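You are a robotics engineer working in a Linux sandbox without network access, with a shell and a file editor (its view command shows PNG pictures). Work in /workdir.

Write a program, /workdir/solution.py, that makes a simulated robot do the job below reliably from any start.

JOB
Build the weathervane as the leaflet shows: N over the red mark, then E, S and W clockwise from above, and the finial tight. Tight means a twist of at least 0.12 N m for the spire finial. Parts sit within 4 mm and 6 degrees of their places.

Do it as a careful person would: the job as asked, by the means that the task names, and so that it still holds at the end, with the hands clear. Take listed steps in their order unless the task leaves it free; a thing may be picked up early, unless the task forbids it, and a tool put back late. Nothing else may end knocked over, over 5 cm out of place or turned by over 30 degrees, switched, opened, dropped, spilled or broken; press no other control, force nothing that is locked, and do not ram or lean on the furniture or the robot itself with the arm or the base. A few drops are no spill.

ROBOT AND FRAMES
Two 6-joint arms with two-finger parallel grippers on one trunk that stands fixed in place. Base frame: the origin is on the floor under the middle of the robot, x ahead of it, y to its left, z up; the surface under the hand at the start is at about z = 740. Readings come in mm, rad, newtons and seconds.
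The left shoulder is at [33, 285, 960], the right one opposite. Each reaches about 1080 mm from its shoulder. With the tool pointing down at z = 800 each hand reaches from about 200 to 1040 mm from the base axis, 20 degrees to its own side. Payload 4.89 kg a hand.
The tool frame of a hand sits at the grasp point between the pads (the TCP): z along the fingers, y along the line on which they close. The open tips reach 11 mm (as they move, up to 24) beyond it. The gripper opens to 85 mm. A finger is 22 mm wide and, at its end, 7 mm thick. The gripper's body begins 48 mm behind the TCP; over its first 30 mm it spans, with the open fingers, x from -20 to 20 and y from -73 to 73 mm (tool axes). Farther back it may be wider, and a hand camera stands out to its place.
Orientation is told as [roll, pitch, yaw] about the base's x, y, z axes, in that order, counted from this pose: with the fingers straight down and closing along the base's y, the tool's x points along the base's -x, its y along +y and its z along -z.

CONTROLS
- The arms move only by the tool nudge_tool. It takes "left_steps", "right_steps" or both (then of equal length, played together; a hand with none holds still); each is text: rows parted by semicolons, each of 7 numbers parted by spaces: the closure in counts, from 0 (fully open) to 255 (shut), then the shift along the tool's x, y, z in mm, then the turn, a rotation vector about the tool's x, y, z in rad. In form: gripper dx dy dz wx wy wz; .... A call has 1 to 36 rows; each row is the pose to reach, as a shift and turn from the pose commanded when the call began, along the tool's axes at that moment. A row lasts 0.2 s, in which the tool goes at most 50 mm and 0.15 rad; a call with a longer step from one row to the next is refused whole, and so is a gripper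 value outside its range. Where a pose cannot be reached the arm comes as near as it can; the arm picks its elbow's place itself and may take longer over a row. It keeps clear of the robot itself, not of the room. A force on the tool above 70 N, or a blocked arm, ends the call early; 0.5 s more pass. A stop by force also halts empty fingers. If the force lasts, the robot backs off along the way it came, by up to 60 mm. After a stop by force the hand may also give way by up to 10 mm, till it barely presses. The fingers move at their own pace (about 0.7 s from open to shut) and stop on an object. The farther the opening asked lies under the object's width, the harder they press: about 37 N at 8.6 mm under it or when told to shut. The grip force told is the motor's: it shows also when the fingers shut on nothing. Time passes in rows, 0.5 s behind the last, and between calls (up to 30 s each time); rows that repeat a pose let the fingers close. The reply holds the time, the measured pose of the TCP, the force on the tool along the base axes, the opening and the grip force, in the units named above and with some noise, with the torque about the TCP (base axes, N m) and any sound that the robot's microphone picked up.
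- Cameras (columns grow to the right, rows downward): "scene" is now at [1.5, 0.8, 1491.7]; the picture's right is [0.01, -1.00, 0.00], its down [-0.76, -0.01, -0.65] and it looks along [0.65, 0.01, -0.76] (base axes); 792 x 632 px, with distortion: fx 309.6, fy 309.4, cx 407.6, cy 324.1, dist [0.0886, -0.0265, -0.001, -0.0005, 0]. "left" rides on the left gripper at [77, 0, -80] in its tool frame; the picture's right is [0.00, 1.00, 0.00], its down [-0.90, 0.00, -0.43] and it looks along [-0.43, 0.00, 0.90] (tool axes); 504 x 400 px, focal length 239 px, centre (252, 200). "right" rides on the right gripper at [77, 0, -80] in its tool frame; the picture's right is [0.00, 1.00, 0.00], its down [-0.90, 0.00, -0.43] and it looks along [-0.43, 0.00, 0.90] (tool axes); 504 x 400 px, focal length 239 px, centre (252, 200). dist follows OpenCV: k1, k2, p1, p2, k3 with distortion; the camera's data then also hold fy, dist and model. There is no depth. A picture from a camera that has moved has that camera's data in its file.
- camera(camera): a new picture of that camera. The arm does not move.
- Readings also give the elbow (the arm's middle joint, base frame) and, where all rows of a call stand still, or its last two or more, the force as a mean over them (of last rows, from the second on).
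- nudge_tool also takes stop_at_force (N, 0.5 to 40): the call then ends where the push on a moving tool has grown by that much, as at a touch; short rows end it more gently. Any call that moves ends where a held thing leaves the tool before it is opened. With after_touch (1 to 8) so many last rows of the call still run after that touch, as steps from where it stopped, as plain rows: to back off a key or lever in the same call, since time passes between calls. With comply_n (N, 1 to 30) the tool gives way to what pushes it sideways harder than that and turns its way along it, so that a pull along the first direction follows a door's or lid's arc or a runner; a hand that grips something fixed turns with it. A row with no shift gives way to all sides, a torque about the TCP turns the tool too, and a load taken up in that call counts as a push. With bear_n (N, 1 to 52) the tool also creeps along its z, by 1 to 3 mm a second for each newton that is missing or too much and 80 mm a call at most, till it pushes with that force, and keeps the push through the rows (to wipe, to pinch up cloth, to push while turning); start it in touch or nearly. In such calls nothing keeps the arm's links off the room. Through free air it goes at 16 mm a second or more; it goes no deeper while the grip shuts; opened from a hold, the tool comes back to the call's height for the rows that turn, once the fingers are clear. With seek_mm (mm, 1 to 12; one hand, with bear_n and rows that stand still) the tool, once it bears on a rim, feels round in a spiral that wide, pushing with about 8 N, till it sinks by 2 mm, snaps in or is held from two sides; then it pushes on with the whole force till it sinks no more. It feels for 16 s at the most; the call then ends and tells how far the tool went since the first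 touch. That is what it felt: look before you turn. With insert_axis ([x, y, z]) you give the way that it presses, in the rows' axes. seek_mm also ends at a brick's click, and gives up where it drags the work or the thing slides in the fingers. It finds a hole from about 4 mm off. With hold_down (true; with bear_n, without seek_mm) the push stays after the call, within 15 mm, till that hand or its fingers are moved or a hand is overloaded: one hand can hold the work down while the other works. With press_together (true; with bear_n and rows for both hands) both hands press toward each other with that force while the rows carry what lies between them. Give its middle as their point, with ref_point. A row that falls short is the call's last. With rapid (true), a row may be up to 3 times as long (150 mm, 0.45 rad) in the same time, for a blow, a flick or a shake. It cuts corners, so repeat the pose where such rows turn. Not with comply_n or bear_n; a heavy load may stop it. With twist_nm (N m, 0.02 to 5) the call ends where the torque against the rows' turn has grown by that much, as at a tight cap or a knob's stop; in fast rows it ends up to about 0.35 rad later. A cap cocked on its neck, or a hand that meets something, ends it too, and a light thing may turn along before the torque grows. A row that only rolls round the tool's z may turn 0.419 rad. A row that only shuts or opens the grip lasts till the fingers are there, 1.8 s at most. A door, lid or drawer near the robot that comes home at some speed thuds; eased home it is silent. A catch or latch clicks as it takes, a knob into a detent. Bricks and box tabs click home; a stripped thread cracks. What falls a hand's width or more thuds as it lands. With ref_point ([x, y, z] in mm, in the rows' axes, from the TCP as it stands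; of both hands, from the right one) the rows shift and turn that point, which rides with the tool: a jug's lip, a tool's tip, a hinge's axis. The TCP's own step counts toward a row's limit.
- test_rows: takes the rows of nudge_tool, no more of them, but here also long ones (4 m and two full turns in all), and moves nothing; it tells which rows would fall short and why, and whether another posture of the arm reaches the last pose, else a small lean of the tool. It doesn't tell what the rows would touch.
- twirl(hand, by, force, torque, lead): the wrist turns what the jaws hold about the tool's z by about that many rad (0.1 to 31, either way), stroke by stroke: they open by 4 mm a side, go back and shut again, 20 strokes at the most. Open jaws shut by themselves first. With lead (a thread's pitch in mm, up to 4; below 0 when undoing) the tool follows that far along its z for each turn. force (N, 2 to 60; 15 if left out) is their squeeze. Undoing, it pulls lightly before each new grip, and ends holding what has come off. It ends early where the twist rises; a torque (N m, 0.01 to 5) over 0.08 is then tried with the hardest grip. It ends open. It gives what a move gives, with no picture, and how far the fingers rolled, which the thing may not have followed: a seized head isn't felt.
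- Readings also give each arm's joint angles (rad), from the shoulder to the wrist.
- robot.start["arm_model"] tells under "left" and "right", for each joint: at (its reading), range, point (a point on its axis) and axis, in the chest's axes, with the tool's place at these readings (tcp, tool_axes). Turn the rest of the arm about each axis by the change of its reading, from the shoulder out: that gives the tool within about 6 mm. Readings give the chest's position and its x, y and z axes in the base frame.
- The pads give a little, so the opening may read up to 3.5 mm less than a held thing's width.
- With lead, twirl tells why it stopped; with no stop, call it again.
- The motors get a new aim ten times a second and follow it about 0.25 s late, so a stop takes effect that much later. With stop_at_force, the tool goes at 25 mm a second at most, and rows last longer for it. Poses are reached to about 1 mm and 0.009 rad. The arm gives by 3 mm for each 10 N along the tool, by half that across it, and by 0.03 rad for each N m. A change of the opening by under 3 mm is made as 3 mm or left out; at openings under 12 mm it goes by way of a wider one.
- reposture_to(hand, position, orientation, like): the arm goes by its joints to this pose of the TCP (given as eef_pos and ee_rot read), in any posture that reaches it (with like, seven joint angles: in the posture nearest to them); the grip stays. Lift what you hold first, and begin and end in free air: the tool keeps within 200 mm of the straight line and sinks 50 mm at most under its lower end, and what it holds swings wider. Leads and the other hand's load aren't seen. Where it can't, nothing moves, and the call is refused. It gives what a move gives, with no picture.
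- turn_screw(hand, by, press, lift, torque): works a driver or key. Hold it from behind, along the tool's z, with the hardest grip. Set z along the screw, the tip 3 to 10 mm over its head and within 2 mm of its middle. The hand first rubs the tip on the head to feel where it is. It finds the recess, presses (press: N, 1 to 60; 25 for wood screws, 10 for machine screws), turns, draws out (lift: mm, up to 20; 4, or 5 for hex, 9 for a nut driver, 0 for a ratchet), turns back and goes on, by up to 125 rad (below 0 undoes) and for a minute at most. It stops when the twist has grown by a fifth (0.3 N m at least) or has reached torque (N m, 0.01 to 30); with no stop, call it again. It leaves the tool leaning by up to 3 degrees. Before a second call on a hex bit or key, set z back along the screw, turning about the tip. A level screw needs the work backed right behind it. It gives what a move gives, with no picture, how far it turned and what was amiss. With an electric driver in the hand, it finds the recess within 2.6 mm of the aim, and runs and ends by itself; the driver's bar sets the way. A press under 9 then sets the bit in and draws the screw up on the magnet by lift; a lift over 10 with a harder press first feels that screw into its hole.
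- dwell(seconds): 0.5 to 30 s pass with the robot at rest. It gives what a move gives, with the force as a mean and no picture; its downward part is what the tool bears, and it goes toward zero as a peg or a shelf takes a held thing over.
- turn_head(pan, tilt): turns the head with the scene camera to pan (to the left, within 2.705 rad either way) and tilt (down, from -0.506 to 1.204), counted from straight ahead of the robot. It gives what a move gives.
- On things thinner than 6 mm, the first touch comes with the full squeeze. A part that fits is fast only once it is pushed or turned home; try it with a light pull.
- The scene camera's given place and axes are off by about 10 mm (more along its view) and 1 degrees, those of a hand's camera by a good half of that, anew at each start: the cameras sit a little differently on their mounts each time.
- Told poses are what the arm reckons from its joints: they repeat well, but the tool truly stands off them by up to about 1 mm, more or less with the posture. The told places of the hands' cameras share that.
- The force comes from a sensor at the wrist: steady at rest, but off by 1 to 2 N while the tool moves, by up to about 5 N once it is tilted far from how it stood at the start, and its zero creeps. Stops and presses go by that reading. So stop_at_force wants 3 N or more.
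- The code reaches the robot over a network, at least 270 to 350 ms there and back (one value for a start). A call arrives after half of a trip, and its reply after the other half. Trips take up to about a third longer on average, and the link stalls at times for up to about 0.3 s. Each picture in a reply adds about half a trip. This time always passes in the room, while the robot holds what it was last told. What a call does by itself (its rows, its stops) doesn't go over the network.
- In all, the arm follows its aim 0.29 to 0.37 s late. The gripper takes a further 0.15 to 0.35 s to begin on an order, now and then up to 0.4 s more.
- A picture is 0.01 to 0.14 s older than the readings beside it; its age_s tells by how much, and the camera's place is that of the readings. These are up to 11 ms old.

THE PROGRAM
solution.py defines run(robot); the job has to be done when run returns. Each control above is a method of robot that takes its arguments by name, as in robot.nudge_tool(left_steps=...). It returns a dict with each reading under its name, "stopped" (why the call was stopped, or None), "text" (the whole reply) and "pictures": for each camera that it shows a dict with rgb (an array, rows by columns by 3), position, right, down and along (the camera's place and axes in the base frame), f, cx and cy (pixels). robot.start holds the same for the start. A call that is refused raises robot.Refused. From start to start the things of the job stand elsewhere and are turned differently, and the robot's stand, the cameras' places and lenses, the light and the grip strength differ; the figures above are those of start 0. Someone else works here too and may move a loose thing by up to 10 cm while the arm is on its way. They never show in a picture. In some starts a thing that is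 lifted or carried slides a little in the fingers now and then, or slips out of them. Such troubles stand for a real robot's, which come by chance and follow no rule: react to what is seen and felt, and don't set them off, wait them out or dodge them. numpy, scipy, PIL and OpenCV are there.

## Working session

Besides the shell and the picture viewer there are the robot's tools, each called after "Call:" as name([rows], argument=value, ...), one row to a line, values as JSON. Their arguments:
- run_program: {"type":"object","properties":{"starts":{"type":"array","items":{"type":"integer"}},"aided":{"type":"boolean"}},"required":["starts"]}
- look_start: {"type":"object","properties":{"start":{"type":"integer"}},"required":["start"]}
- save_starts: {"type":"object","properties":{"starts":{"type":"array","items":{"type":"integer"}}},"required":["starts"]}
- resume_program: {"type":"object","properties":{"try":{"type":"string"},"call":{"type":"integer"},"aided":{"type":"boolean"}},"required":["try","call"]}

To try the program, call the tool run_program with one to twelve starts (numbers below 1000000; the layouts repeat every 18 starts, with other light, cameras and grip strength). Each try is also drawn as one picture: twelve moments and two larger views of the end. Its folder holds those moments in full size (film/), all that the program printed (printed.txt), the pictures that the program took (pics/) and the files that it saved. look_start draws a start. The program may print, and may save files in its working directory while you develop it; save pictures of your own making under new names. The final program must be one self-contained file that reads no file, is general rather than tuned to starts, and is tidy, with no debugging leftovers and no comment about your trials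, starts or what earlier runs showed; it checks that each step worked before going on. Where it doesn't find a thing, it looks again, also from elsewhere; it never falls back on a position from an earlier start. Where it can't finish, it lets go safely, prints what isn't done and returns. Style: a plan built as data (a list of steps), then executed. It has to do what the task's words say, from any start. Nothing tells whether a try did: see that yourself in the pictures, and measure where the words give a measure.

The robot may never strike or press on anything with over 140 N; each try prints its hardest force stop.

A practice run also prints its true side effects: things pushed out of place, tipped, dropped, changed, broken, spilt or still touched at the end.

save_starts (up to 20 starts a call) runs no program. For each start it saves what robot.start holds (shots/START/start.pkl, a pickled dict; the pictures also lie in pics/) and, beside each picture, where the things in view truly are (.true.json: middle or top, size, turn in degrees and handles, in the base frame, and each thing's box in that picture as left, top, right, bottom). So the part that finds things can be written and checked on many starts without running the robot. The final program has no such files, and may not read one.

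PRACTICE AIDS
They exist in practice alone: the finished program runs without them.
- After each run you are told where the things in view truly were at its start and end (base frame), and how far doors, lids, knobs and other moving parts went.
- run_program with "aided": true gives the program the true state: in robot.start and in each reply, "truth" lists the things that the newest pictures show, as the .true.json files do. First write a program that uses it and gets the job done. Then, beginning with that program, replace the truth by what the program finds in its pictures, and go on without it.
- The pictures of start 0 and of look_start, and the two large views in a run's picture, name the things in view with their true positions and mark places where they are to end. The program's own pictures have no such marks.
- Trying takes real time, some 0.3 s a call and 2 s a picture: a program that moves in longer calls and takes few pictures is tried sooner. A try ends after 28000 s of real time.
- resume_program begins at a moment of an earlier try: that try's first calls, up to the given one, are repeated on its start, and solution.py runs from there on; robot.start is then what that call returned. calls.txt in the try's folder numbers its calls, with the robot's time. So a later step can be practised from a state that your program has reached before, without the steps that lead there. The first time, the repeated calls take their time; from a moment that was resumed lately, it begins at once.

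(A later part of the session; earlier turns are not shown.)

```bash
cd /workdir/dev; cat s4_arm.py s5_world.py
```

```text
# ---------------------------------------------------------------- arms

SIDE = {"left": 1, "right": -1}
FULL_GAP = 85.0
Skeleton = namedtuple("Skeleton", "roll spare balls")


def arm_skeleton(hand, tool, strict=True):
    """The wrist's roll in rad, the reach to spare and balls (x, y, z, radius) that cover the arm.

    None if the pose is out of reach, unless the arm is known to be there.
    """
    side = SIDE[hand]
    base = np.array([60.0, 420.0 * side, 960.0])
    pointing = tool[:3, 2]
    wrist = tool[:3, 3] - 242 * pointing
    radius = np.linalg.norm((wrist - base)[:2])
    swing = np.radians(heading(wrist - base)) + side * np.arcsin(134 / max(radius, 134))
    ahead = np.array([np.cos(swing), np.sin(swing), 0.0])
    across = np.cross(UP, ahead)
    link = unit(np.cross(pointing, across))
    knuckle = wrist - 100 * link
    out, high = (knuckle - base) @ ahead, knuckle[2] - base[2]
    span = np.hypot(out, high)
    level = np.cross(link, pointing)
    roll = np.arctan2(np.cross(level, tool[:3, 1]) @ pointing, level @ tool[:3, 1])
    if strict and not (radius > 200 and abs(pointing @ across) < 0.95 and 220 < span < 816.9 and abs(roll) < 2.9):
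        return None
    rise = np.arctan2(high, out) + np.arccos(min(1, (425 ** 2 + span ** 2 - 392 ** 2) / (850 * span)))
    inward = -side * across
    elbow = base + 425 * (np.cos(rise) * ahead + np.sin(rise) * UP)
    links = ((base + 138 * inward, elbow + 138 * inward, 70, 8),
             (elbow + 150 * inward, elbow, 70, 4),
             (elbow, knuckle - 127 * inward, 52, 10),
             (knuckle - 140 * inward, knuckle, 52, 5),
             (knuckle - 15 * link, wrist, 52, 4),
             (wrist - 15 * pointing, wrist + 95 * pointing, 48, 4))
    return Skeleton(roll, 818 - span, np.vstack([np.c_[np.linspace(a, b, n), np.full(n, r)] for a, b, r, n in links]))


def tip_reach(gap):
    """How far the finger tips stand beyond the TCP at this opening."""
    return 24 - 13 * min(1.0, max(gap, 0.0) / FULL_GAP) ** 2.4


def hand_boxes(gap):
    """Boxes (low corner, high corner) that cover the hand, in the tool frame."""
    tip, half = tip_reach(gap), gap / 2
    boxes = [((-20, -27, -64), (20, 27, -48)), ((-20, -43, -110), (20, 43, -62)),
             ((-38, -38, -150), (38, 38, -100)), ((-53, -19, -122), (-27, 19, -81)),
             ((62, -13, -114), (92, 13, -81)), ((35, -6, -125), (66, 6, -98))]
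    finger = [((-11, half, tip - 38), (11, half + 7.5, tip)),
              ((-8, half, tip - 44), (8, half + 15, tip - 5)),
              ((-16, half + 1, tip - 58), (16, half + 20, tip - 36)),
              ((-16, half + 10, tip - 62), (16, half + 33, tip - 42)),
              ((-20, 8 + half / 3, -95), (20, 60 + half / 3, tip - 56))]
    boxes += finger + [((a[0], -b[1], a[2]), (b[0], -a[1], b[2])) for a, b in finger]
    return np.array(boxes, float)


def box_corners(boxes):
    picks = np.array(list(product((0, 1), repeat=3)))
    return boxes[:, picks, np.arange(3)]


class Obstacles:
    """What an arm has to keep clear of: the things, the table, the walls beyond it and the other arm."""

    def __init__(self, things, floor=-np.inf, table=None, other_arm=None):
        self.points = np.vstack([np.zeros((1, 3))] + [carried(frame, shape.surface) for shape, frame in things])
        self.tree = cKDTree(self.points)
        self.floor = floor
        self.table = table
        self.other_arm = other_arm

    def beside(self, hand, tool):
        """The same obstacles, with the other arm at this pose."""
        result = copy(self)
        result.other_arm = arm_skeleton(hand, tool, False).balls
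        return result

    def to_boxes(self, frame, boxes):
        """The distance from each box to the nearest thing or the table, up to 25 mm."""
        corners = box_corners(boxes)
        least = np.minimum(carried(frame, corners)[:, :, 2].min(1) - self.floor, 25)
        low, high = corners.min((0, 1)) - 25, corners.max((0, 1)) + 25
        near = self.tree.query_ball_point(carried(frame, (low + high) / 2), np.linalg.norm(high - low) / 2)
        local = carried(inverse(frame), self.points[near])
        local = local[((local > low) & (local < high)).all(1)]
        if len(local):
            outside = np.maximum(np.maximum(boxes[:, :1] - local, local - boxes[:, 1:]), 0)
            least = np.minimum(least, np.sqrt((outside ** 2).sum(2).min(1)))
        return least

    def to_arm(self, hand, tool):
        """The arm's clearance less a margin; minus infinity where it cannot reach."""
        skeleton = arm_skeleton(hand, tool)
        if skeleton is None:
            return -np.inf
        balls = skeleton.balls
        things = np.minimum(self.tree.query(balls[:, :3], distance_upper_bound=120)[0], balls[:, 2] - TABLE)
        things = (things - balls[:, 3]).min()
        balls = np.vstack([balls, np.c_[carried(tool, [(0, 0, -45), (20, 0, -100)]), (80, 80)]])
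        low, high = np.array([-200, self.table[0, 1] - 150]), self.table[1] + 25
        walls = (np.minimum(balls[:, :2] - low, high - balls[:, :2]) - balls[:, 3:]).min()
        trunk = (np.linalg.norm(balls[-15:, :2], axis=1) - balls[-15:, 3]).min() - 170
        apart = np.linalg.norm(balls[:, None, :3] - self.other_arm[:, :3], axis=2)
        apart = (apart - balls[:, 3:] - self.other_arm[:, 3]).min()
        return min(things - 8, walls, trunk, apart - 15, skeleton.spare)

    def clearances(self, hand, tool, gap, load=None):
        """The clearances of the arm, of each of the hand's boxes and of the load's."""
        arm = self.to_arm(hand, tool)
        if arm == -np.inf:
            return np.array([arm])
        carrying = self.to_boxes(tool @ load.frame, load.shape.boxes) if load else []
        return np.r_[arm, self.to_boxes(tool, hand_boxes(gap)), carrying]

    def tightness(self, hand, tools, gap):
        """A cost that grows as the hand passes closer to things; infinite where it is too close."""
        least = 25.0
        for tool in tools:
            least = np.minimum(least, self.clearances(hand, tool, gap))
            if least.min() < 1:
                return np.inf
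        return np.sum(20 / least - 0.8)

    def way(self, hand, start, goal, gap, load, room):
        """The shortest of some ways between two poses that leaves this much room, as a list of poses; or None."""
        def exits(tool):
            lifts = [(0, 0, height) for height in (880, 950, 1020, 1090, 1160)]
            lifts += [(x, y, 1060) for x, y in ((150, 0), (-150, 0), (0, 150), (0, -150))]
            return [tool @ shift(z=-85)] + [shift(x, y, height - tool[2, 3]) @ tool
                                            for x, y, height in lifts if height > tool[2, 3] + 10]

        groups = [[start, goal], exits(start),
                  [pose(tool[:3, :3], (600, 150 * SIDE[hand], 1100)) for tool in (start, goal, tool_pose(UP))],
                  exits(goal)]
        stops = [tool for group in groups for tool in group]
        margins = [self.clearances(hand, tool, gap, load) - 1 for tool in (start, goal)]

        def clear(tool):
            """Near its ends a way may be as tight as they are."""
            eased = [margin + room / 150 * np.dot(difference(end, tool), (1, 2)) for end, margin in zip(stops, margins)]
            return (self.clearances(hand, tool, gap, load) > np.minimum(np.minimum(*eased), room)).all()

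        @lru_cache(maxsize=None)
        def leg(a, b):
            poses = route(hand, stops[a], stops[b], 15)
            if poses and all(map(clear, poses)):
                poses = route(hand, stops[a], stops[b])
                return poses and poses + poses[-1:]
            return None

        def legs(picks):
            return list(zip(picks, picks[1:]))

        bounds = np.cumsum([len(group) for group in groups])
        ways = [[0, *filter(None, picks), 1] for picks in product(*([0, *range(*span)] for span in legs(bounds)))]
        for way in sorted(ways, key=lambda w: sum(np.linalg.norm((stops[a] - stops[b])[:3, 3]) + 20 for a, b in legs(w))):
            if leg(*way[:2]) and leg(*way[-2:]) and all(leg(*ends) for ends in legs(way)):
                return [tool for ends in legs(way) for tool in leg(*ends)]
        return None


def backed(hand, tool, distance):
    """The tool drawn back along its fingers by so much, or as far as the arm reaches."""
    tools = (tool @ shift(z=-back) for back in np.linspace(distance, 0, 6))
    return next((other for other in tools if arm_skeleton(hand, other)), tool)


def route(hand, start, goal, step=45.0):
    """Poses along a straight line, turning the way round that the wrist allows; None if none does."""
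    swing = unscrew(pose(goal[:3, :3] @ start[:3, :3].T))[3:]
    for spin in (0, -np.sign(swing[2]) * 2 * np.pi):
        def at(share):
            rotation = Rotation.from_rotvec(spin * share * UP) * Rotation.from_rotvec(swing * share)
            return pose(rotation.as_matrix() @ start[:3, :3], start[:3, 3] + share * (goal - start)[:3, 3])
        fastest = max(difference(at(s), at(s + 0.05))[1] for s in np.arange(0, 1, 0.05)) * 20
        count = max(1, int(np.ceil(max(difference(start, goal)[0] / step, fastest / 7.8))))
        poses = [at((i + 1) / count) for i in range(count)]
        skeletons = [arm_skeleton(hand, p) for p in poses]
        if all(skeletons) and np.all(np.abs(np.diff([s.roll for s in skeletons])) < 1):
            return poses
    return None


class Arm:
    """One arm: its readings, its camera, what it holds, and its elementary moves."""

    def __init__(self, robot, hand):
        self.robot = robot
        self.hand = hand
        self.readings = robot.start
        self.aim = self.tool
        self.closure = 0
        self.camera = Camera()
        self.load = None
        self.width = 0.0
        self.misses = 0

    @property
    def tool(self):
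        rotation = Rotation.from_euler("xyz", self.readings[self.hand + "_ee_rot"]).as_matrix()
        return pose(rotation, self.readings[self.hand + "_eef_pos"]) @ turn("y", 180)

    @property
    def gap(self):
        return self.readings[self.hand + "_finger_gap"]

    @property
    def force(self):
        return np.array(self.readings[self.hand + "_wrist_force"])

    @property
    def grip(self):
        return Grip(0, inverse(self.load.frame), self.width)

    def call(self, control, **arguments):
        """Uses one of the robot's controls and returns its reply."""
        try:
            return getattr(self.robot, control)(**arguments)
        except self.robot.Refused as refusal:
            raise Trouble(f"{control} was refused: {refusal}") from refusal

    def play(self, poses, **options):
        """Runs through the poses; returns why the arm was stopped, or None."""
        while poses:
            steps = [unscrew(inverse(self.aim) @ p) for p in poses[:20]]
            rows = "; ".join(" ".join([str(self.closure)] + [f"{v:.5f}" for v in s]) for s in steps)
            self.readings = self.call("nudge_tool", **{self.hand + "_steps": rows}, **options)
            self.aim, poses = poses[len(steps) - 1], poses[len(steps):]
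            off, askew = difference(self.aim, self.tool)
            if self.load and self.gap < max(self.width - 4, self.width / 2):
                note(self.hand, "LOST", self.gap, self.tool[:3, 3], self.readings["stopped"])  # dev
                self.aim, self.load = self.tool, None
                raise Trouble("the part left the fingers")
            if self.readings["stopped"] or off > 8 or askew > 3:
                note(self.hand, "stop", re.sub("; the commanded.*|stopped in | .(left|right) hand.|on the tool changed.*", "", self.readings["stopped"] or ""), unscrew(inverse(self.aim) @ self.tool)[:3], self.force)  # dev
                self.aim = self.tool
                return self.readings["stopped"] or "the arm fell short"
            if not options and not poses:
                self.aim = between(self.aim, self.tool, 0.25)
        return None

    def line(self, goal, step=30.0, **options):
        distance, angle = difference(self.aim, goal)
        count = max(1, int(np.ceil(max(distance / step, angle / 7.8))))
        return self.play([between(self.aim, goal, (i + 1) / count) for i in range(count)] + [goal], **options)

    def rest(self):
        """The force on the tool, as a mean at a standstill."""
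        self.readings = self.call("dwell", seconds=0.5)
        return self.force

    def set_gap(self, gap):
        self.closure = int(np.clip(round(255 * (1 - gap / FULL_GAP)), 0, 255))
        self.play([self.aim])

    def twirl(self, angle, **options):
        """Turns what is between the fingers along its thread by so many rad; returns why it stopped, or None."""
        self.readings = self.call("twirl", hand=self.hand, by=angle, lead=PITCH * np.sign(angle), **options)
        note("twirl", angle, self.readings["stopped"], self.readings.get("fingers rolled"), self.tool[:3, 3], self.force, self.gap)  # dev
        self.aim = self.tool
        return self.readings["stopped"]

    def let_go(self):
        """Opens the fingers and draws them back."""
        self.load = None
        self.set_gap(opening(self.width) - 4)
        self.line(backed(self.hand, self.aim, 50), stop_at_force=15)

    def view(self):
        picture = self.call("camera", camera=self.hand)
        keep(self, picture)  # dev
        return View(picture["pictures"][self.hand], self.camera, self.tool[:3, 3], self.gap)


# ---------------------------------------------------------------- the bench

FAIR, GOOD = 0.3, 0.55
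UPRIGHT = [np.eye(4)]
ANYHOW = UPRIGHT + [turn("x", 90), turn("x", -90), turn("y", 90), turn("y", -90), turn("x", 180)]


@lru_cache(maxsize=None)
def telltale(name):
    """The solids by which a thing is sought. What a board's pegs hold tells its ends apart."""
    if name not in FLAT[1:]:
        return SHAPES[name]
    return Shape(SHAPES[name].solids[:1]
                 + [SHAPES[names[0]].solids[0].placed(place) for names, place in STOCK.get(name, ())])


def levelled(name, frame):
    """The pose with the last errors taken out if the thing is seen to stand on the table or on a board."""
    middle = SHAPES[name].middle
    for other in symmetries(name):
        level = pointed(frame @ other @ shift(*middle), UP) @ shift(*-middle)
        for floor in (TABLE, TABLE + 18):
            if abs(level[2, 3] - floor) < 2 and difference(level, frame @ other)[1] < (7 if name in GLOBES else 3):
                return shift(z=floor - level[2, 3]) @ level
    return frame


class Bench:
    """Where the things on the table are, as far as the pictures have shown it."""

    def __init__(self):
        self.frames = {}
        self.mounted = []
        self.last_seen = {}
        self.mirages = []
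        self.table = np.array([[250.0, -540.0], [1030.0, 540.0]])

    def find_edges(self, views):
        """Moves the bounds of the table top, which begin at a safe guess, to where its colour ends."""
        for end, axis, lines in ((1, 0, range(950, 1400, 4)), (1, 1, range(480, 850, 4)),
                                 (0, 0, range(100, 500, 4)), (0, 1, range(-900, -450, 4))):
            along = range(400, 1000, 10) if axis else range(-300, 500, 10)
            spots = np.array(list(product(lines, along, [TABLE])))[:, [axis, 1 - axis, 2]]
            outward = np.eye(3)[axis] * (12 if end else -12)
            steps, counts = np.zeros((2, len(spots)))
            for view in views:
                r, light, b = np.moveaxis(np.log(cv2.blur(view.smooth, (3, 3)) + 6) - view.camera.tone, 2, 0)
                table = np.exp(-((r - b) / 0.08) ** 2 - (light / 0.6) ** 2)
                seen = view.sees(spots - outward) & view.sees(spots + outward)
                steps += seen * (view.read(table, spots - outward) - view.read(table, spots + outward))
                counts += seen
            contrast = steps.reshape(len(lines), -1).sum(1) / (counts.reshape(len(lines), -1).sum(1) + 10)
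            if contrast.max() > 0.2:
                self.table[end, axis] = lines[contrast.argmax()]

    def disbelieve(self, name):
        """Forgets a part that a close look did not show, and distrusts what looks like it there."""
        self.mirages.append((name, carried(self.frames.pop(name), SHAPES[name].middle)))

    def credible(self, name, frame):
        """Whether a part may be at this pose: not on the leaflet, whose drawings look like parts, nor at a mirage."""
        middle = carried(frame, SHAPES[name].middle)
        beside = (SHAPES["leaflet"].solids[0].planes @ inverse(self.frames["leaflet"]) @ np.r_[middle, 1]).max()
        return beside > 9 and all(other != name or np.linalg.norm(middle - place) > 12 for other, place in self.mirages)

    def things(self, but=(), changed=()):
        frames = {**self.frames, **dict(changed)}
        return [Thing(SHAPES[name], frame) for name, frame in frames.items() if name not in but]

    def moved(self, name, frame):
        """The poses that change if a thing stands so: the foot carries what is mounted on it."""
        riders = self.mounted if name == "foot" else []
        return {name: frame, **{rider: frame @ inverse(self.frames[name]) @ self.frames[rider] for rider in riders}}

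    def enter(self, name, frame):
        """Takes note of a thing's pose, and that the table reaches at least as far as a thing that stands flat."""
        self.frames.update(self.moved(name, frame))
        self.last_seen[name] = carried(frame, SHAPES[name].middle)
        if name in FLAT:
            corners = np.vstack([carried(frame, SHAPES[name].points)[:, :2], self.table])
            self.table = np.array([corners.min(0), corners.max(0)])

    def refine(self, name, frame, views, but=(), slack=None):
        """The fitted pose, and how well it explains the pictures, from 0 to 1."""
        changed, least = self.moved(name, frame), 0.05 if slack else 0.2
        slack = slack or ((20, 20, 0.3, 0.01, 0.01, 5) if name in FLAT else (5, 5, 5, 8, 8, 8))
        reaches = (24, 24, 16, 12, 8, 5, 3, 2) if name in FLAT[1:] else (6, 4, 3, 2)
        others = self.things([name, *but], changed)
        frame, matched = fit(Thing(SHAPES[name], frame), views, others, slack, reaches=reaches)
        if name not in FLAT and not self.credible(name, frame):
            return frame, 0.0
        hiding = self.things([name, *but, *STOCK], changed)
        return frame, matched * support(Thing(telltale(name), frame), views, hiding, least)

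    def update(self, name, views, slack=None):
        """Fits a thing anew to fresh views, trying other postures too where there is doubt; tells whether it is there."""
        frame, merit = self.refine(name, self.frames[name], views, slack=slack)
        note("update", len(views), merit, np.array(difference(frame, self.frames[name])), against(name, frame))  # dev
        if merit < GOOD and not slack and name not in GLOBES:
            clues = [(view, view.evidence(self.things([name, *STOCK]))) for view in views]
            middle = carried(frame, SHAPES[name].middle)
            for start in self.settle(name, middle, clues, ANYHOW)[:3]:
                other, better = self.refine(name, start, views)
                note("  other", better, np.array(difference(other, frame)), against(name, other))  # dev
                better -= 0.03 + np.linalg.norm(carried(other, SHAPES[name].middle) - middle) / 200
                if better > merit:
                    frame, merit = other, better
        if merit > FAIR:
            self.enter(name, levelled(name, frame))
        return merit > FAIR

    def check(self, views):
        """Forgets the parts that are gone from their places, and follows the larger things to their new ones."""
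        for name in [name for name in self.frames if name not in self.mounted]:
            frame, merit = self.refine(name, self.frames[name], views)
            note("check", merit, against(name, frame))  # dev
            if merit > FAIR and difference(frame, self.frames[name])[0] > 4:
                self.enter(name, frame)
            if merit < GOOD and name in FLAT:
                self.find([name], views, least=merit + 0.1)
            elif merit < FAIR:
                del self.frames[name]

    def free_spots(self):
        """Some spots of the table in easy reach that are far from everything."""
        spots = np.array(list(product(range(420, 860, 20), range(-440, 460, 20), [TABLE])))
        tree = cKDTree(np.vstack([carried(frame, shape.surface)[:, :2] for shape, frame in self.things()]))
        room = np.minimum(tree.query(spots[:, :2])[0], np.minimum(spots[:, :2] - self.table[0],
                                                                    self.table[1] - spots[:, :2]).min(1))
        chosen = []
        for _ in range(4):
            chosen.append(spots[room.argmax()])
            room[np.linalg.norm(spots - chosen[-1], axis=1) < 120] = 0
        return chosen

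    def places(self, names, clues):
        """Where to try for such things: on their pegs, on the build, and where their paint is seen."""
        shape, flat = telltale(names[0]), names[0] in FLAT
        homes = [(board, place) for board in STOCK for held, place in STOCK[board] if names[0] in held]
        homes += [(step.on, step.place) for step in PLAN if step.part in names and step.part in self.last_seen]
        places = [carried(self.frames[base] @ place, shape.middle) for base, place in homes if base in self.frames]
        axes = [np.arange(low, high, 10 if flat else 4) for low, high in self.table.T]
        heights = TABLE + np.array([shape.middle[2]] if flat else (6, 18, 30, 42, 54))
        spots = np.stack(np.meshgrid(*axes, heights, indexing="ij"), axis=3)
        return places + [spot for spot in sightings(shape, clues, spots, 3 if flat else 8)
                         if all(np.linalg.norm(spot - place) > 25 for place in places)]

    def settle(self, name, place, clues, postures):
        """The pose near a place that the clues speak for most, for each posture."""
        shape = telltale(name)
        size = shape.solids[0].radius
        spread = (size / 8, size / 8, 0, 0, 0, 8) if name in FLAT else (4, 4, 4, 7, 7, 10)
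        random = np.random.default_rng(0)
        found = []
        for posture in UPRIGHT if name in FLAT else postures:
            frames = np.array([shift(*place) @ turn("z", yaw) @ posture @ shift(*-shape.middle)
                               for yaw in range(0, 360, 6)])
            frames = jiggled(np.repeat(frames, 12, axis=0), shape.middle, spread, random)
            found.append(anneal(shape, frames, clues, spread))
        return [frame for frame, _ in sorted(found, key=lambda pair: -pair[1])]

    def find(self, names, views, postures=UPRIGHT, least=FAIR):
        """Looks all over the table for things that resemble each other; returns those that it found."""
        clues = [(view, view.evidence(self.things([*names, *STOCK]))) for view in views]
        tries = [[max((self.refine(name, frame, views, names)
                       for frame in self.settle(name, place, clues, postures)[:3]), key=lambda pair: pair[1])
                  for name in names] for place in self.places(names, clues)]
        parts = Obstacles(self.things([*names, *FLAT]))
        rows, taken = [], []
        for row in sorted(tries, key=lambda row: -max(merit for _, merit in row)):
            best = np.argmax([merit for _, merit in row])
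            points = carried(row[best][0], SHAPES[names[best]].surface[::5])
            if all(np.mean(tree.query(points)[0] < 4) < 0.3 for tree in (parts.tree, *taken)):
                rows.append(row)
                taken.append(cKDTree(points))
        merits = np.array([[merit for _, merit in row] for row in rows]).reshape(-1, len(names))
        found = {names[k]: rows[i][k][0] for i, k in zip(*linear_sum_assignment(-merits)) if merits[i, k] > least}
        for name, frame in found.items():
            self.enter(name, frame)
        note("find", names, merits.max(0) if merits.size else None, [against(n, f) for n, f in found.items()])  # dev
        return found


def read_letter(frame, views):
    """Which letter the arm at this pose bears; None if no view shows it from the side."""
    view = max(views, key=lambda v: abs(unit(v.frame[:3, 3] - carried(frame, (64, 0, 27))) @ frame[:3, 1]))
    spots = np.array(list(product(range(45, 84), [0], range(12, 48))), float)
    seen = view.sees(carried(frame, spots))
    if abs(unit(view.frame[:3, 3] - carried(frame, (64, 0, 27))) @ frame[:3, 1]) < 0.4 or seen.mean() < 0.8:
        return None
    drawn = {name: np.any([solid.holds(spots) for solid in SHAPES[name].solids], axis=0) for name in LETTERS}
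    likeness = {name: max(np.corrcoef(drawn[name][seen], -np.log(6 + view.read(
        view.smooth[:, :, 1], carried(frame, spots[seen] + (dx, 0, dz)))))[0, 1]
        for dx, dz in product(range(-2, 3), range(-3, 4))) for name in LETTERS}
    note("letter", (100 * np.array(list(likeness.values()))).astype(int))  # dev
    return max(likeness, key=likeness.get) if max(likeness.values()) > 0.45 else None
```

```bash
cd /workdir/dev; cat s6_grips.py s7_look.py
```

```text
# ---------------------------------------------------------------- grips

Grip = namedtuple("Grip", "cost tool width")


def pinch(cost, point, facing, slant, width, floor, edge=0):
    """A grip on a point of a part, drawn back till the finger tips stand at the floor's height.

    The point lies `edge` from the middle of the pads, towards their lower edge.
    """
    lean = np.radians(slant)
    lowest = point[2] - tip_reach(width) * np.cos(lean) - (11 - edge) * abs(np.sin(lean))
    back = max(0, floor - lowest) / np.cos(lean)
    return Grip(cost, tool_pose(point, facing, slant) @ shift(-edge * np.sign(slant), 0, -back), width)


def rolled(plain, height, angles):
    """The grips for a part that lies turned by such angles about a line along its x at this height."""
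    return [grip._replace(cost=grip.cost + 30, tool=shift(z=height) @ turn("x", angle) @ shift(z=-height) @ grip.tool)
            for grip in plain for angle in angles]


@lru_cache(maxsize=None)
def grips(name):
    """The tool poses in which a part can be held, in its own frame."""
    if name in GLOBES:
        width, back = (56, 7) if name == "large globe" else (39, 11)
        return [Grip(abs(slant) / 8, tool_pose(SHAPES[name].middle, 0, slant) @ shift(z=-back), width)
                for slant in (0, 20, 30, 37, 44, 52, 65, 80, -52, -65, -80)]
    if name == "hub":
        plain = [pinch(slant / 8 + floor, (0, 0, 14), 0, slant, 77, floor)
                 for slant in (0, 20, 35, 42, 50) for floor in (3, 6, 9)]
        return plain + rolled(plain, 13, [180])
    if name in LETTERS:
        ways = ((0, 1), (180, -1))
        plain = [pinch(cost + facing / 30, (x, 0, 6), facing, sign * slant, 12, floor) for facing, sign in ways
                 for cost, x, slant, floor in ((0, 7, 0, 1.8), (8, 7, -12, 1.8), (14, 13, 8, 1.8), (25, 21, 14, -5))]
        by_rod = [pinch(abs(slant - 30) / 5 + floor, (34.5 + slant / 8, 0, 6), facing, -sign * slant, 6, floor, slant / 5.5)
                  for facing, sign in ways for slant in (15, 30, 45) for floor in (2.4, 4)]
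        by_block = [pinch(slant / 5, (17, 0, 6), facing, sign * slant, 12, 2.2, slant / 5.5)
                    for facing, sign in ways for slant in (0, 20)]
        return plain + rolled(by_rod + by_block, 6, (90, -90))
    if name == "arrow":
        plain = [pinch(abs(slant) / 3 + abs(aside) / 2, (0, 0, 22), facing + aside, slant, 17, 4)
                 for facing in (0, 180) for aside in (0, 15, -15) for slant in (0, 15, -15, 30, -30)]
        by_shaft = [pinch(abs(slant) / 10, (x, 0, 22.3), facing, slant, 6, 18.3, abs(slant) / 5.5)
                    for x in (45, -33) for facing in (0, 180) for slant in (0, 30, -30)]
        return plain + rolled(by_shaft, 22.3, (90, -90))
    width = 22 if name == "ring" else 23
    plain = [pinch(cost, (0, 0, 6), 0, slant, width, floor, edge)
             for cost, slant, floor, edge in ((0, 0, 1.8, 0), (8, 20, 1.8, 5), (15, 45, 1.8, 8), (15, -45, 1.8, 8),
                                              (20, 45, -0.4, 2), (20, -45, -0.4, 2))]
    return plain + [Grip(30, tool_pose((0, 0, 7), 0, slant) @ shift(z=-18), width) for slant in (65, -65, 90, -90)]


def opening(width):
    return min(FULL_GAP, width + 12)


def awkwardness(hand, tool):
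    """A cost for a pose that turns the wrist far or lies across the other arm's side."""
    skeleton = arm_skeleton(hand, tool)
    if skeleton is None:
        return np.inf
    return skeleton.roll ** 2 + max(0, -SIDE[hand] * tool[1, 3]) / 25


def easiest(hand, frames, grip, tightness, limit):
    """The part's pose among the frames that suits the grip best, with its cost; no pose if none is under the limit."""
    best = (limit, None)
    for cost, k in sorted((awkwardness(hand, frame @ grip.tool), k) for k, frame in enumerate(frames)):
        if cost >= best[0]:
            break
        best = min(best, (cost + tightness(frames[k] @ grip.tool), frames[k]), key=lambda pair: pair[0])
    return best


def meetings(name, giving, taking):
    """Poses of a part in the air between the arms in which two grips on it lean equally from above, lowest first."""
    pointing = unit(giving.tool[:3, 2] + taking.tool[:3, 2])
    level = turn("y", 180) @ inverse(pointed(shift(*SHAPES[name].middle), pointing))
    return [[shift(x, y, TABLE + height) @ turn("z", yaw) @ level
             for x, y, yaw in product((470, 600, 730), (-140, 0, 140), range(0, 360, 30))] for height in (110, 200, 330)]


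def view_pose(target, distance, facing, slant):
    """The tool pose that shows the target between the middle of the picture and the side away from the fingers."""
    tool = tool_pose((0, 0, 0), facing, slant)
    dip = np.radians(12 + slant / 4)
    return shift(*(target - carried(tool, MOUNT[:3, 3] + distance * np.array([-np.sin(dip), 0, np.cos(dip)])))) @ tool
# ---------------------------------------------------------------- looking round

KINDS = [["globe board"], ["letter board"], ["arrow"], list(LETTERS), ["hub"], ["large globe"], ["small globe"],
         ["finial"], ["ring"]]
OVER_ALL, OVER_PARTS = 1030.0, 830.0


def parking(hand):
    return [tool_pose((450, SIDE[hand] * y, 1180)) for y in range(460, 270, -20)]


class Scout:
    """Moves the arms through free air and keeps the knowledge of the bench up to date."""

    def __init__(self, robot):
        self.arms = [Arm(robot, hand) for hand in SIDE]
        self.bench = Bench()
        self.floor = OVER_ALL
        self.in_doubt = False
        DEV["builder"] = self  # dev

    def other(self, arm):
        return self.arms[arm is self.arms[0]]

    def obstacles(self, arm, other_tool=None, but=()):
        """What the arm has to keep clear of, with the other hand at this pose or else parked."""
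        other = self.other(arm)
        held = [Thing(other.load.shape, other_tool @ other.load.frame)] if other.load and other_tool is not None else []
        other_tool = parking(other.hand)[0] if other_tool is None else other_tool
        things = self.bench.things(but) + held + [Thing(hand_shape(round(other.gap), True), other_tool)]
        return Obstacles(things, self.floor, self.bench.table, arm_skeleton(other.hand, other_tool, False).balls)

    def travel(self, arm, goals, margin=0):
        """Goes to the first of the goals to which there is a clear way; tells whether there was one."""
        obstacles = self.obstacles(arm, self.other(arm).tool)
        for room in (15, 5):
            free = (goal for goal in goals if obstacles.clearances(arm.hand, goal, arm.gap, arm.load).min() > margin)
            for goal in islice(free, 4):
                poses = obstacles.way(arm.hand, arm.aim, goal, arm.gap, arm.load, room)
                if poses:
                    stopped = arm.play(poses)
                    if stopped:
                        raise Trouble(f"the {arm.hand} arm was stopped on its way: {stopped}")
                    return True
        note("no way", arm.hand, goals[0][:3, 3])  # dev
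        return False

    def park(self, arm):
        if SIDE[arm.hand] * arm.aim[1, 3] < 270 or arm.aim[2, 3] < 1170:
            self.travel(arm, parking(arm.hand), 10)

    def view(self, arm):
        """A new view. What the hand holds is measured in it, and from then on counts as a part of the hand."""
        view = arm.view()
        if arm.load:
            arm.load = measured(arm.load, [view], self.bench.things())
            note("  held", against([n for n in SHAPES if SHAPES[n] is arm.load.shape][0], view.tool @ arm.load.frame))  # dev
            view.hand.append(Thing(arm.load.shape, view.tool @ arm.load.frame))
        return view

    def show(self, arm):
        """Holds the part up and measures it with both hands' cameras at once."""
        other, side = self.other(arm), SIDE[arm.hand]
        goals = [shift(x, 60 * side, 1000) @ turn("z", yaw - heading(arm.aim[:3, 1])) @ pose(arm.aim[:3, :3])
                 for x in (620, 540) for yaw in (40, 140, 220, 320)]
        if self.travel(arm, sorted(goals, key=lambda goal: awkwardness(arm.hand, goal)), 15):
            views = [arm.view()]
            views += self.glance(other, carried(arm.tool @ arm.load.frame, arm.load.shape.middle), 190, 90 * side, 45)
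            for view in views[1:]:
                view.hand += views[0].hand
            arm.load = measured(arm.load, views, self.bench.things())
            note("  shown", against([n for n in SHAPES if SHAPES[n] is arm.load.shape][0], arm.tool @ arm.load.frame))  # dev
        self.park(other)

    def look(self, arm, *vantage):
        """A glance, with the other arm out of the way."""
        self.park(self.other(arm))
        return self.glance(arm, *vantage)

    def glance(self, arm, target, distance, facing, slant):
        """A list with a view of the target as nearly from there as the arm can take it; else an empty one."""
        options = sorted(product(range(-180, 180, 20), {slant, 0, 15, 25, 45}, (1, 1.3, 1.7, 2.4)),
                         key=lambda o: abs(o[0]) / 20 + abs(o[1] - slant) / 10 + (o[2] - 1) * 5)
        goals = [view_pose(target, distance * far, facing + aside, lean) for aside, lean, far in options]
        return [self.view(arm)] if self.travel(arm, goals, 15) else []

    def overview(self, stations=((520, 330), (800, 300), (680, 60)), height=1090, facing=0):
        """Views of the whole table from above."""
        views = []
        for arm in sorted(self.arms, key=lambda arm: arm.aim[2, 3]):
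            side = SIDE[arm.hand]
            self.park(self.other(arm))
            for x, y in stations:
                goals = [tool_pose((x - back, side * (y - back), height), side * facing, -10) for back in (0, 40, 80)]
                if self.travel(arm, goals):
                    views.append(self.view(arm))
        return views

    def calibrate(self, arm, views):
        """Learns how the arm's camera sits, from views of the foot on several sides; returns those views."""
        side, foot = SIDE[arm.hand], self.bench.frames["foot"]
        close = []
        for height, *how in ((50, 290, 0, 0), (50, 290, 85 * side, 0), (90, 220, 35 * side, 35),
                             (90, 220, -50 * side, 35), (160, 170, -50 * side, 45), (50, 290, -85 * side, 0)):
            close += self.look(arm, carried(foot, (0, 0, height)), *how)
        own = close + [view for view in views if view.camera is arm.camera]
        foot, matched = fit(Thing(SHAPES["foot"], foot), own, [], (15, 15, 0.5, 0.01, 0.01, 5),
                            reaches=(16, 12, 8, 6, 4, 3, 2, 2), camera=arm.camera)
        note("calibrate", arm.hand, len(close), matched, unscrew(arm.camera.correction) * [1, 1, 1, 57, 57, 57], against("foot", foot))  # dev
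        if matched < 0.7:
            arm.camera.correction = np.eye(4)
            raise Trouble(f"the {arm.hand} camera's pictures of the foot do not agree")
        self.bench.enter("foot", foot)
        return close

    def survey(self):
        """Finds everything on the table, beginning anew from other sides if the pictures do not serve."""
        for facing in (0, 40, -30, 20):
            try:
                return self.map_table(facing)
            except Trouble as trouble:
                print(f"Looking round: {trouble}")
                note("TROUBLE", trouble)  # dev
        raise Trouble("the table could not be made out")

    def map_table(self, facing):
        """Finds the table's edges and the larger things, calibrates the cameras and then seeks the parts."""
        self.floor, self.bench = OVER_ALL, Bench()
        views = self.overview(facing=facing)
        for arm in self.arms:
            arm.camera.balance([view for view in views if view.camera is arm.camera])
        self.bench.find_edges(views)
        for name in ("foot", "leaflet"):
            if not self.bench.find([name], views, least=0.05):
                raise Trouble(f"the {name} was not found")
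        note("table", self.bench.table.ravel())  # dev
        self.floor = OVER_PARTS
        close = [view for arm in self.arms[::-1] for view in self.calibrate(arm, views)]
        views += close[::3]
        self.bench.find(["leaflet"], views)
        for names in KINDS:
            self.bench.find(names, views)
        self.seek(views)

    def take_stock(self):
        """Looks over the whole table again after something unforeseen."""
        self.floor = OVER_ALL
        views = self.overview()
        self.bench.check(views)
        self.seek(views)
        self.in_doubt = False

    def missing(self, names):
        held = [arm.load.shape for arm in self.arms if arm.load]
        return [name for name in names if name not in self.bench.frames and SHAPES[name] not in held]

    def seek(self, views):
        """Seeks what is missing: in the given views, then round where it was last seen, then all over the table."""
        def nearby():
            places = [self.bench.last_seen[name] for name in self.missing(self.bench.last_seen)]
            return [view for x, y, _ in places for facing, slant in ((0, 0), (50, 25), (-50, 25))
                    for view in self.look(self.arms[int(y < 0)], np.array([x, y, TABLE]), 260, facing, slant)]

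        def all_over():
            return self.overview(((430, 400), (650, 420), (880, 330), (880, 80), (470, 100)), 990, 30)

        self.floor = OVER_PARTS
        for more in (lambda: views, nearby, all_over):
            fresh = more() if self.missing(SHAPES) else []
            for names in filter(None, map(self.missing, KINDS if fresh else [])):
                self.bench.find(names, fresh, ANYHOW)
        self.floor = TABLE
        if self.missing(SHAPES):
            self.bench.mirages.clear()

    def inspect(self, arm, name):
        """Measures a part from close by on two sides, and on others where it is not seen well; returns the views."""
        frame, side = self.bench.frames[name], SIDE[arm.hand]
        target = carried(frame, (35, 0, 15) if name in LETTERS else SHAPES[name].middle)
        raised, slant = target[2] > TABLE + 65, 22 if name == "ring" else 45
        if name in (*LETTERS, "arrow"):
            across = wrapped(heading(frame[:3, 0]) + 90, 180)
            sides = [(across, 30), (across - 90 * np.sign(across), 0)]
        else:
            sides = [(-40 * side, slant), (30 * side, slant)] if raised else [(-45 * side, 30), (45 * side, 0)]
        arm.set_gap(FULL_GAP)
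        for aside, distance in ((0, 160), (-45 * side, 200)):
            views = [view for facing, slant in sides for view in self.look(arm, target, distance, facing + aside, slant)]
            if self.bench.update(name, views):
                return self.find_bore(arm, name, views) if name in GLOBES and not raised else views
        self.bench.disbelieve(name)
        raise Trouble(f"the {name} is not where it was")

    def find_bore(self, arm, name, views):
        """Looks at a globe from more sides till its bore is seen; returns all views."""
        for facing in (45, 0, -90, 100, -140, None):
            frame = self.bench.frames[name]
            turned = bore_seen(Thing(SHAPES[name], frame), views)
            if turned is not None:
                self.bench.enter(name, turned)
                self.bench.update(name, views)
                break
            if facing is not None:
                views += self.look(arm, carried(frame, SHAPES[name].middle), 160, facing * SIDE[arm.hand], 40)
        return views
```

```bash
cd /workdir/dev; sed -n 1,250p s8_job.py
```

```text
# ---------------------------------------------------------------- the plan

Step = namedtuple("Step", "part on place entry twist", defaults=[0])
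Handover = namedtuple("Handover", "part grips")
Move = namedtuple("Move", "cost arm grip frame")

SOCKET = shift(SOCKET_OUT, 0, SOCKET_TOP)
PLAN = [
    Step("large globe", "foot", shift(z=50), MAST_TOP - 50),
    Step("hub", "foot", shift(z=102), MAST_TOP - 102),
    Step("N", "hub", turn("z", 0) @ SOCKET, PEG),
    Step("E", "hub", turn("z", -90) @ SOCKET, PEG),
    Step("S", "hub", turn("z", 180) @ SOCKET, PEG),
    Step("W", "hub", turn("z", 90) @ SOCKET, PEG),
    Step("small globe", "foot", shift(z=128), MAST_TOP - 128),
    Step("ring", "foot", shift(z=164), MAST_TOP - 164),
    Step("arrow", "foot", shift(z=176), MAST_TOP - 176),
    Step("finial", "foot", shift(z=210.4), MAST_TOP - 210.4, twist=0.2),
]
FEELERS = [np.eye(4), np.eye(4), shift(x=1.5), shift(x=-1.5), shift(y=1.2) @ turn("z", 2), shift(y=-1.2) @ turn("z", -2)]
AT_REST, ON_MAST = (1.5, 1.5, 0.1, 0.01, 0.01, 0.3), (0.6, 0.6, 0.15, 0.8, 0.8, 1.5)
VANTAGES = [shift(-12, 18), shift(-12, -18), shift(-15), np.eye(4)]


def hover_height(step):
    return step.entry + (8 if step.twist else 12)


class Planner(Scout):
    """Chooses the arm, the grip and the stopovers by which a part gets to its place."""

    def __init__(self, robot):
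        super().__init__(robot)
        self.used = Counter()
        self.failed_meetings = []

    def seat(self, step):
        return self.bench.frames[step.on] @ step.place if step.on else step.place

    def table_places(self, name, postures=UPRIGHT, yaws=range(0, 360, 60)):
        """Steps that set a part down on the free spots of the table."""
        obstacles, shape = Obstacles(self.bench.things([name])), SHAPES[name]
        frames = [shift(*spot) @ turn("z", yaw) @ shift(z=-carried(posture, shape.points)[:, 2].min()) @ posture
                  for spot in self.bench.free_spots() for posture in postures for yaw in yaws]
        return [Step(name, None, frame, 10) for frame in frames if obstacles.to_boxes(frame, shape.boxes).min() > 20]

    def places(self, step):
        """The step itself, then stopovers: places from which the part can go on to it with a new grip."""
        name, onward = step.part, [step]
        yield step
        if name in LETTERS:
            vacant = [other.place for other in PLAN if other.part in LETTERS and other.part not in self.bench.mounted]
            stopovers = [step._replace(place=place @ turn("z", yaw)) for place in vacant for yaw in (0, 90, -90)]
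        elif name == "arrow":
            stopovers = [step._replace(place=step.place @ turn("z", yaw)) for yaw in range(45, 360, 45)]
        else:
            stopovers = self.table_places(name, yaws=[0] if name in ROUND else range(0, 360, 60))
        if name in SELF_RIGHTING:
            stopovers += self.table_places(name, [turn("y", 25)])
        for stopover in stopovers:
            if self.best_move(step, self.seat(stopover)):
                onward.append(stopover)
                yield stopover
        if name not in ROUND:
            onward = [Handover(name, {arm: self.onward_grips(arm, onward) for arm in self.arms})]
            yield onward[0]
        if name not in GLOBES:
            fallen = self.table_places(name, [turn("x", a) for a in ([180] if name == "hub" else (90, -90))])
            yield from (lying for lying in fallen if any(self.best_move(place, lying.place) for place in onward[:2]))

    def onward_grips(self, arm, places):
        """The grips with which the arm can put a part in one of the places, the best first."""
        name = places[0].part
        obstacles, costs = self.obstacles(arm, but=[name]), {}
        for (rank, place), (number, grip) in product(enumerate(places), enumerate(grips(name))):
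            if number not in costs and self.best_seat(arm, obstacles, place, grip)[1] is not None:
                costs[number] = grip.cost + 50 * min(rank, 1)
        return [grips(name)[number]._replace(cost=costs[number], tool=other @ grips(name)[number].tool)
                for number in sorted(costs, key=costs.get) for other in symmetries(name)]

    def best_seat(self, arm, obstacles, place, grip, limit=np.inf):
        """The cost of putting the part down with this grip and the pose that it then has; none if it cannot be done."""
        def tightness(tool):
            if place.on and (tool[2, 0] > 0.55 or abs(tool[2, 1]) > 0.3):
                return np.inf
            path = [shift(z=z) @ tool for z in np.linspace(2.5, hover_height(place), 3 + int(place.entry / 25))]
            path += [backed(arm.hand, path[0], back) for back in (25, 50)]
            return obstacles.tightness(arm.hand, path, opening(grip.width) - 4)

        if isinstance(place, Handover):
            return self.best_meeting(arm, obstacles, place, grip, limit)[:2]
        if place.twist and (angle_between(-grip.tool[:3, 2], UP) > 4 or np.linalg.norm(grip.tool[:2, 3]) > 2.5):
            return limit, None
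        return easiest(arm.hand, [self.seat(place) @ other for other in symmetries(place.part)], grip, tightness, limit)

    def best_meeting(self, giver, obstacles, handover, giving, limit=np.inf):
        """The cost of passing the part from this grip to the other hand, its pose then, and that hand's grip."""
        taker, shape = self.other(giver), SHAPES[handover.part]
        hand = Obstacles([Thing(hand_shape(round(gap), True), giving.tool) for gap in (giving.width, opening(giving.width))])
        for taking in handover.grips[taker]:
            path = [taking.tool @ shift(z=-back) for back in (0, 25, 55)]
            if (taking.cost > limit or angle_between(giving.tool[:3, 2], taking.tool[:3, 2]) < 60
                    or min(hand.to_boxes(tool, hand_boxes(opening(taking.width))).min() for tool in path) < 3):
                continue
            around = self.obstacles(taker, but=[handover.part])
            sides = [(giver, obstacles, giving), (taker, around, taking)]

            def roomy(frame):
                return (all(max(difference(frame, other)) > 25 for other in self.failed_meetings)
                        and obstacles.to_boxes(frame, shape.boxes).min() > 20
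                        and all(near.beside(other.hand, frame @ other_grip.tool).clearances(
                            arm.hand, frame @ grip.tool @ shift(z=-back), opening(grip.width)).min() > 20
                            for (arm, near, grip), (other, _, other_grip) in (sides, sides[::-1])
                            for back in (55, 0, 140)))

            for frames in meetings(handover.part, giving, taking):
                costs = [awkwardness(giver.hand, frame @ giving.tool) + awkwardness(taker.hand, frame @ taking.tool)
                         for frame in frames]
                for cost, frame in [(costs[k], frames[k]) for k in np.argsort(costs)[:40] if costs[k] < np.inf]:
                    if roomy(frame):
                        return (taking.cost + cost, frame, taking) if taking.cost + cost < limit else (limit, None, None)
        return limit, None, None

    def best_move(self, place, start):
        """The arm and grip that best bring the part from a pose to the place; None if there are none."""
        name, best = place.part, Move(np.inf, None, None, None)
        frames = [start @ other for other in symmetries(name)]
        for arm in self.arms:
            obstacles = self.obstacles(arm, but=[name])
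            for number, grip in enumerate(grips(name)):
                def tightness(tool):
                    path = [tool @ shift(z=-z) for z in (0, 15, 30, 55)] + [shift(z=z) @ tool for z in (20, 45)]
                    return (obstacles.tightness(arm.hand, path, opening(grip.width))
                            + obstacles.tightness(arm.hand, [tool], grip.width) / 2)

                cost = grip.cost + 3 * self.used[name, arm.hand, number]
                taking, frame = easiest(arm.hand, frames, grip, tightness, best.cost - cost)
                if frame is not None:
                    putting, seat = self.best_seat(arm, obstacles, place, grip, best.cost - cost - taking)
                    if seat is not None:
                        best = Move(cost + taking + putting, arm, number, frame)
        return best if best.arm else None

    def next_move(self, step):
        """The move that takes the part to its place, or else to a stopover; None if there is neither."""
        moves = (self.best_move(place, self.bench.frames[step.part]) for place in self.places(step))
        return next(filter(None, moves), None)

    def clearing(self, step):
        """A step that sets aside the loose part which keeps the hand from the step's own."""
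        frames = self.bench.frames
        for name in [name for name in frames if name not in (*FLAT, *LETTERS, *self.bench.mounted, step.part)]:
            if np.linalg.norm(carried(frames[name], SHAPES[name].points) - frames[step.part][:3, 3], axis=1).min() < 120:
                frame = frames.pop(name)
                helps = self.next_move(step)
                frames[name] = frame
                for place in self.table_places(name) if helps else ():
                    if self.best_move(place, frame):
                        return place
        raise Trouble(f"there is no grip for the {step.part}")

    def fitting(self, arm, place):
        """The pose of the held part at the place that suits the present grip; None if none does."""
        return self.best_seat(arm, self.obstacles(arm), place, arm.grip)[1]

    def last_resorts(self, arm, name):
        """Steps that lay the held part on the table as it hangs under the hand."""
        posture = turn("y", 180) @ pose(arm.load.frame[:3, :3])
        tips = carried(posture @ inverse(arm.load.frame), (0, 0, tip_reach(arm.width)))[2]
        lift = max(0, carried(posture, SHAPES[name].points)[:, 2].min() - tips)
        return [place._replace(place=shift(z=lift) @ place.place)
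                for place in self.table_places(name, [posture], range(0, 360, 90))]


# ---------------------------------------------------------------- the work

class Builder(Planner):
    """Carries out the steps of the plan."""

    def __init__(self, robot):
        super().__init__(robot)
        self.active = self.arms[0]
        self.tight = False

    def seated(self, step, height=3.0):
        """Whether the part was last seen in its place, or no more than so much above it."""
        seat, frame, middle = self.seat(step), self.bench.frames[step.part], SHAPES[step.part].middle
        error = carried(frame, middle) - carried(seat, middle)
        if not step.on:
            return np.linalg.norm(error) < 30
        askew = min(difference(seat @ other, frame)[1] for other in symmetries(step.part))
        return np.linalg.norm(error[:2]) < 3.5 and -3.5 < error[2] < height and (askew < 6 or step.part in ROUND)

    def identify(self, step):
        """Inspects the step's part, making sure of a letter by reading it; returns the views."""
        name, frames = step.part, self.bench.frames
        for _ in LETTERS:
            if name not in frames:
                break
            if not self.seated(step, 10):
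                move = self.best_move(step, frames[name])
                self.active = move.arm if move else self.arms[int(frames[name][1, 3] < 0)]
            views = self.inspect(self.active, name)
            letter = name in LETTERS and read_letter(frames[name], views)
            if not letter or letter in (name, *self.bench.mounted):
                return views
            swapped = {letter: frames.pop(name), name: frames.pop(letter, None)}
            frames.update({key: frame for key, frame in swapped.items() if frame is not None})
        raise Trouble(f"the {name} was not found")

    def take(self, name, move, views):
        """Picks the part up, after a last look at it from just outside the grip."""
        arm, grip, middle = move.arm, grips(name)[move.grip], SHAPES[name].middle
        note("move", name, arm.hand, move.cost, move.grip, "slant %.0f" % angle_between(-grip.tool[:3, 2], UP))  # dev
        self.reach_for(name, move)
        view = self.view(arm)
        seen, merit = self.bench.refine(name, move.frame, [view])
        note("before", merit, np.array(difference(seen, move.frame)))  # dev
        if merit < FAIR / 2 or np.linalg.norm(carried(seen, middle) - carried(move.frame, middle)) > 6:
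            raise Trouble(f"the {name} has moved")
        frame = levelled(name, self.bench.refine(name, move.frame, views + [view])[0])
        note("final", np.array(difference(frame, move.frame)), against(name, frame))  # dev
        self.grasp(arm, name, frame, grip)
        self.lift(arm, name, frame)

    def lift(self, arm, name, frame):
        """Raises the gripped part clear of what it stood on, and measures it in the fingers."""
        on_mast = np.linalg.norm((frame - self.bench.frames["foot"])[:2, 3]) < 10
        height, inside = TABLE + MAST_TOP + 12 - frame[2, 3] if on_mast else 45, arm.aim
        del self.bench.frames[name]
        self.bench.mirages.clear()
        if arm.line(shift(z=height) @ inside, 15, stop_at_force=20):
            arm.line(inside, stop_at_force=8)
            self.bench.enter(name, frame)
            arm.let_go()
            raise Trouble(f"the {name} does not come away")
        self.view(arm)

    def approach(self, arm, frame, grip):
        """Opens the fingers and brings them just outside the grip; tells whether there was a way."""
        arm.set_gap(opening(grip.width))
        return self.travel(arm, [frame @ grip.tool @ shift(z=-55)])

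    def reach_for(self, name, move):
        """Brings the move's hand just outside its grip, with the other one out of the way."""
        self.used[name, move.arm.hand, move.grip] += 1
        self.active = move.arm
        self.park(self.other(move.arm))
        if not self.approach(move.arm, move.frame, grips(name)[move.grip]):
            raise Trouble(f"the {move.arm.hand} hand has no way to the {name}")
```

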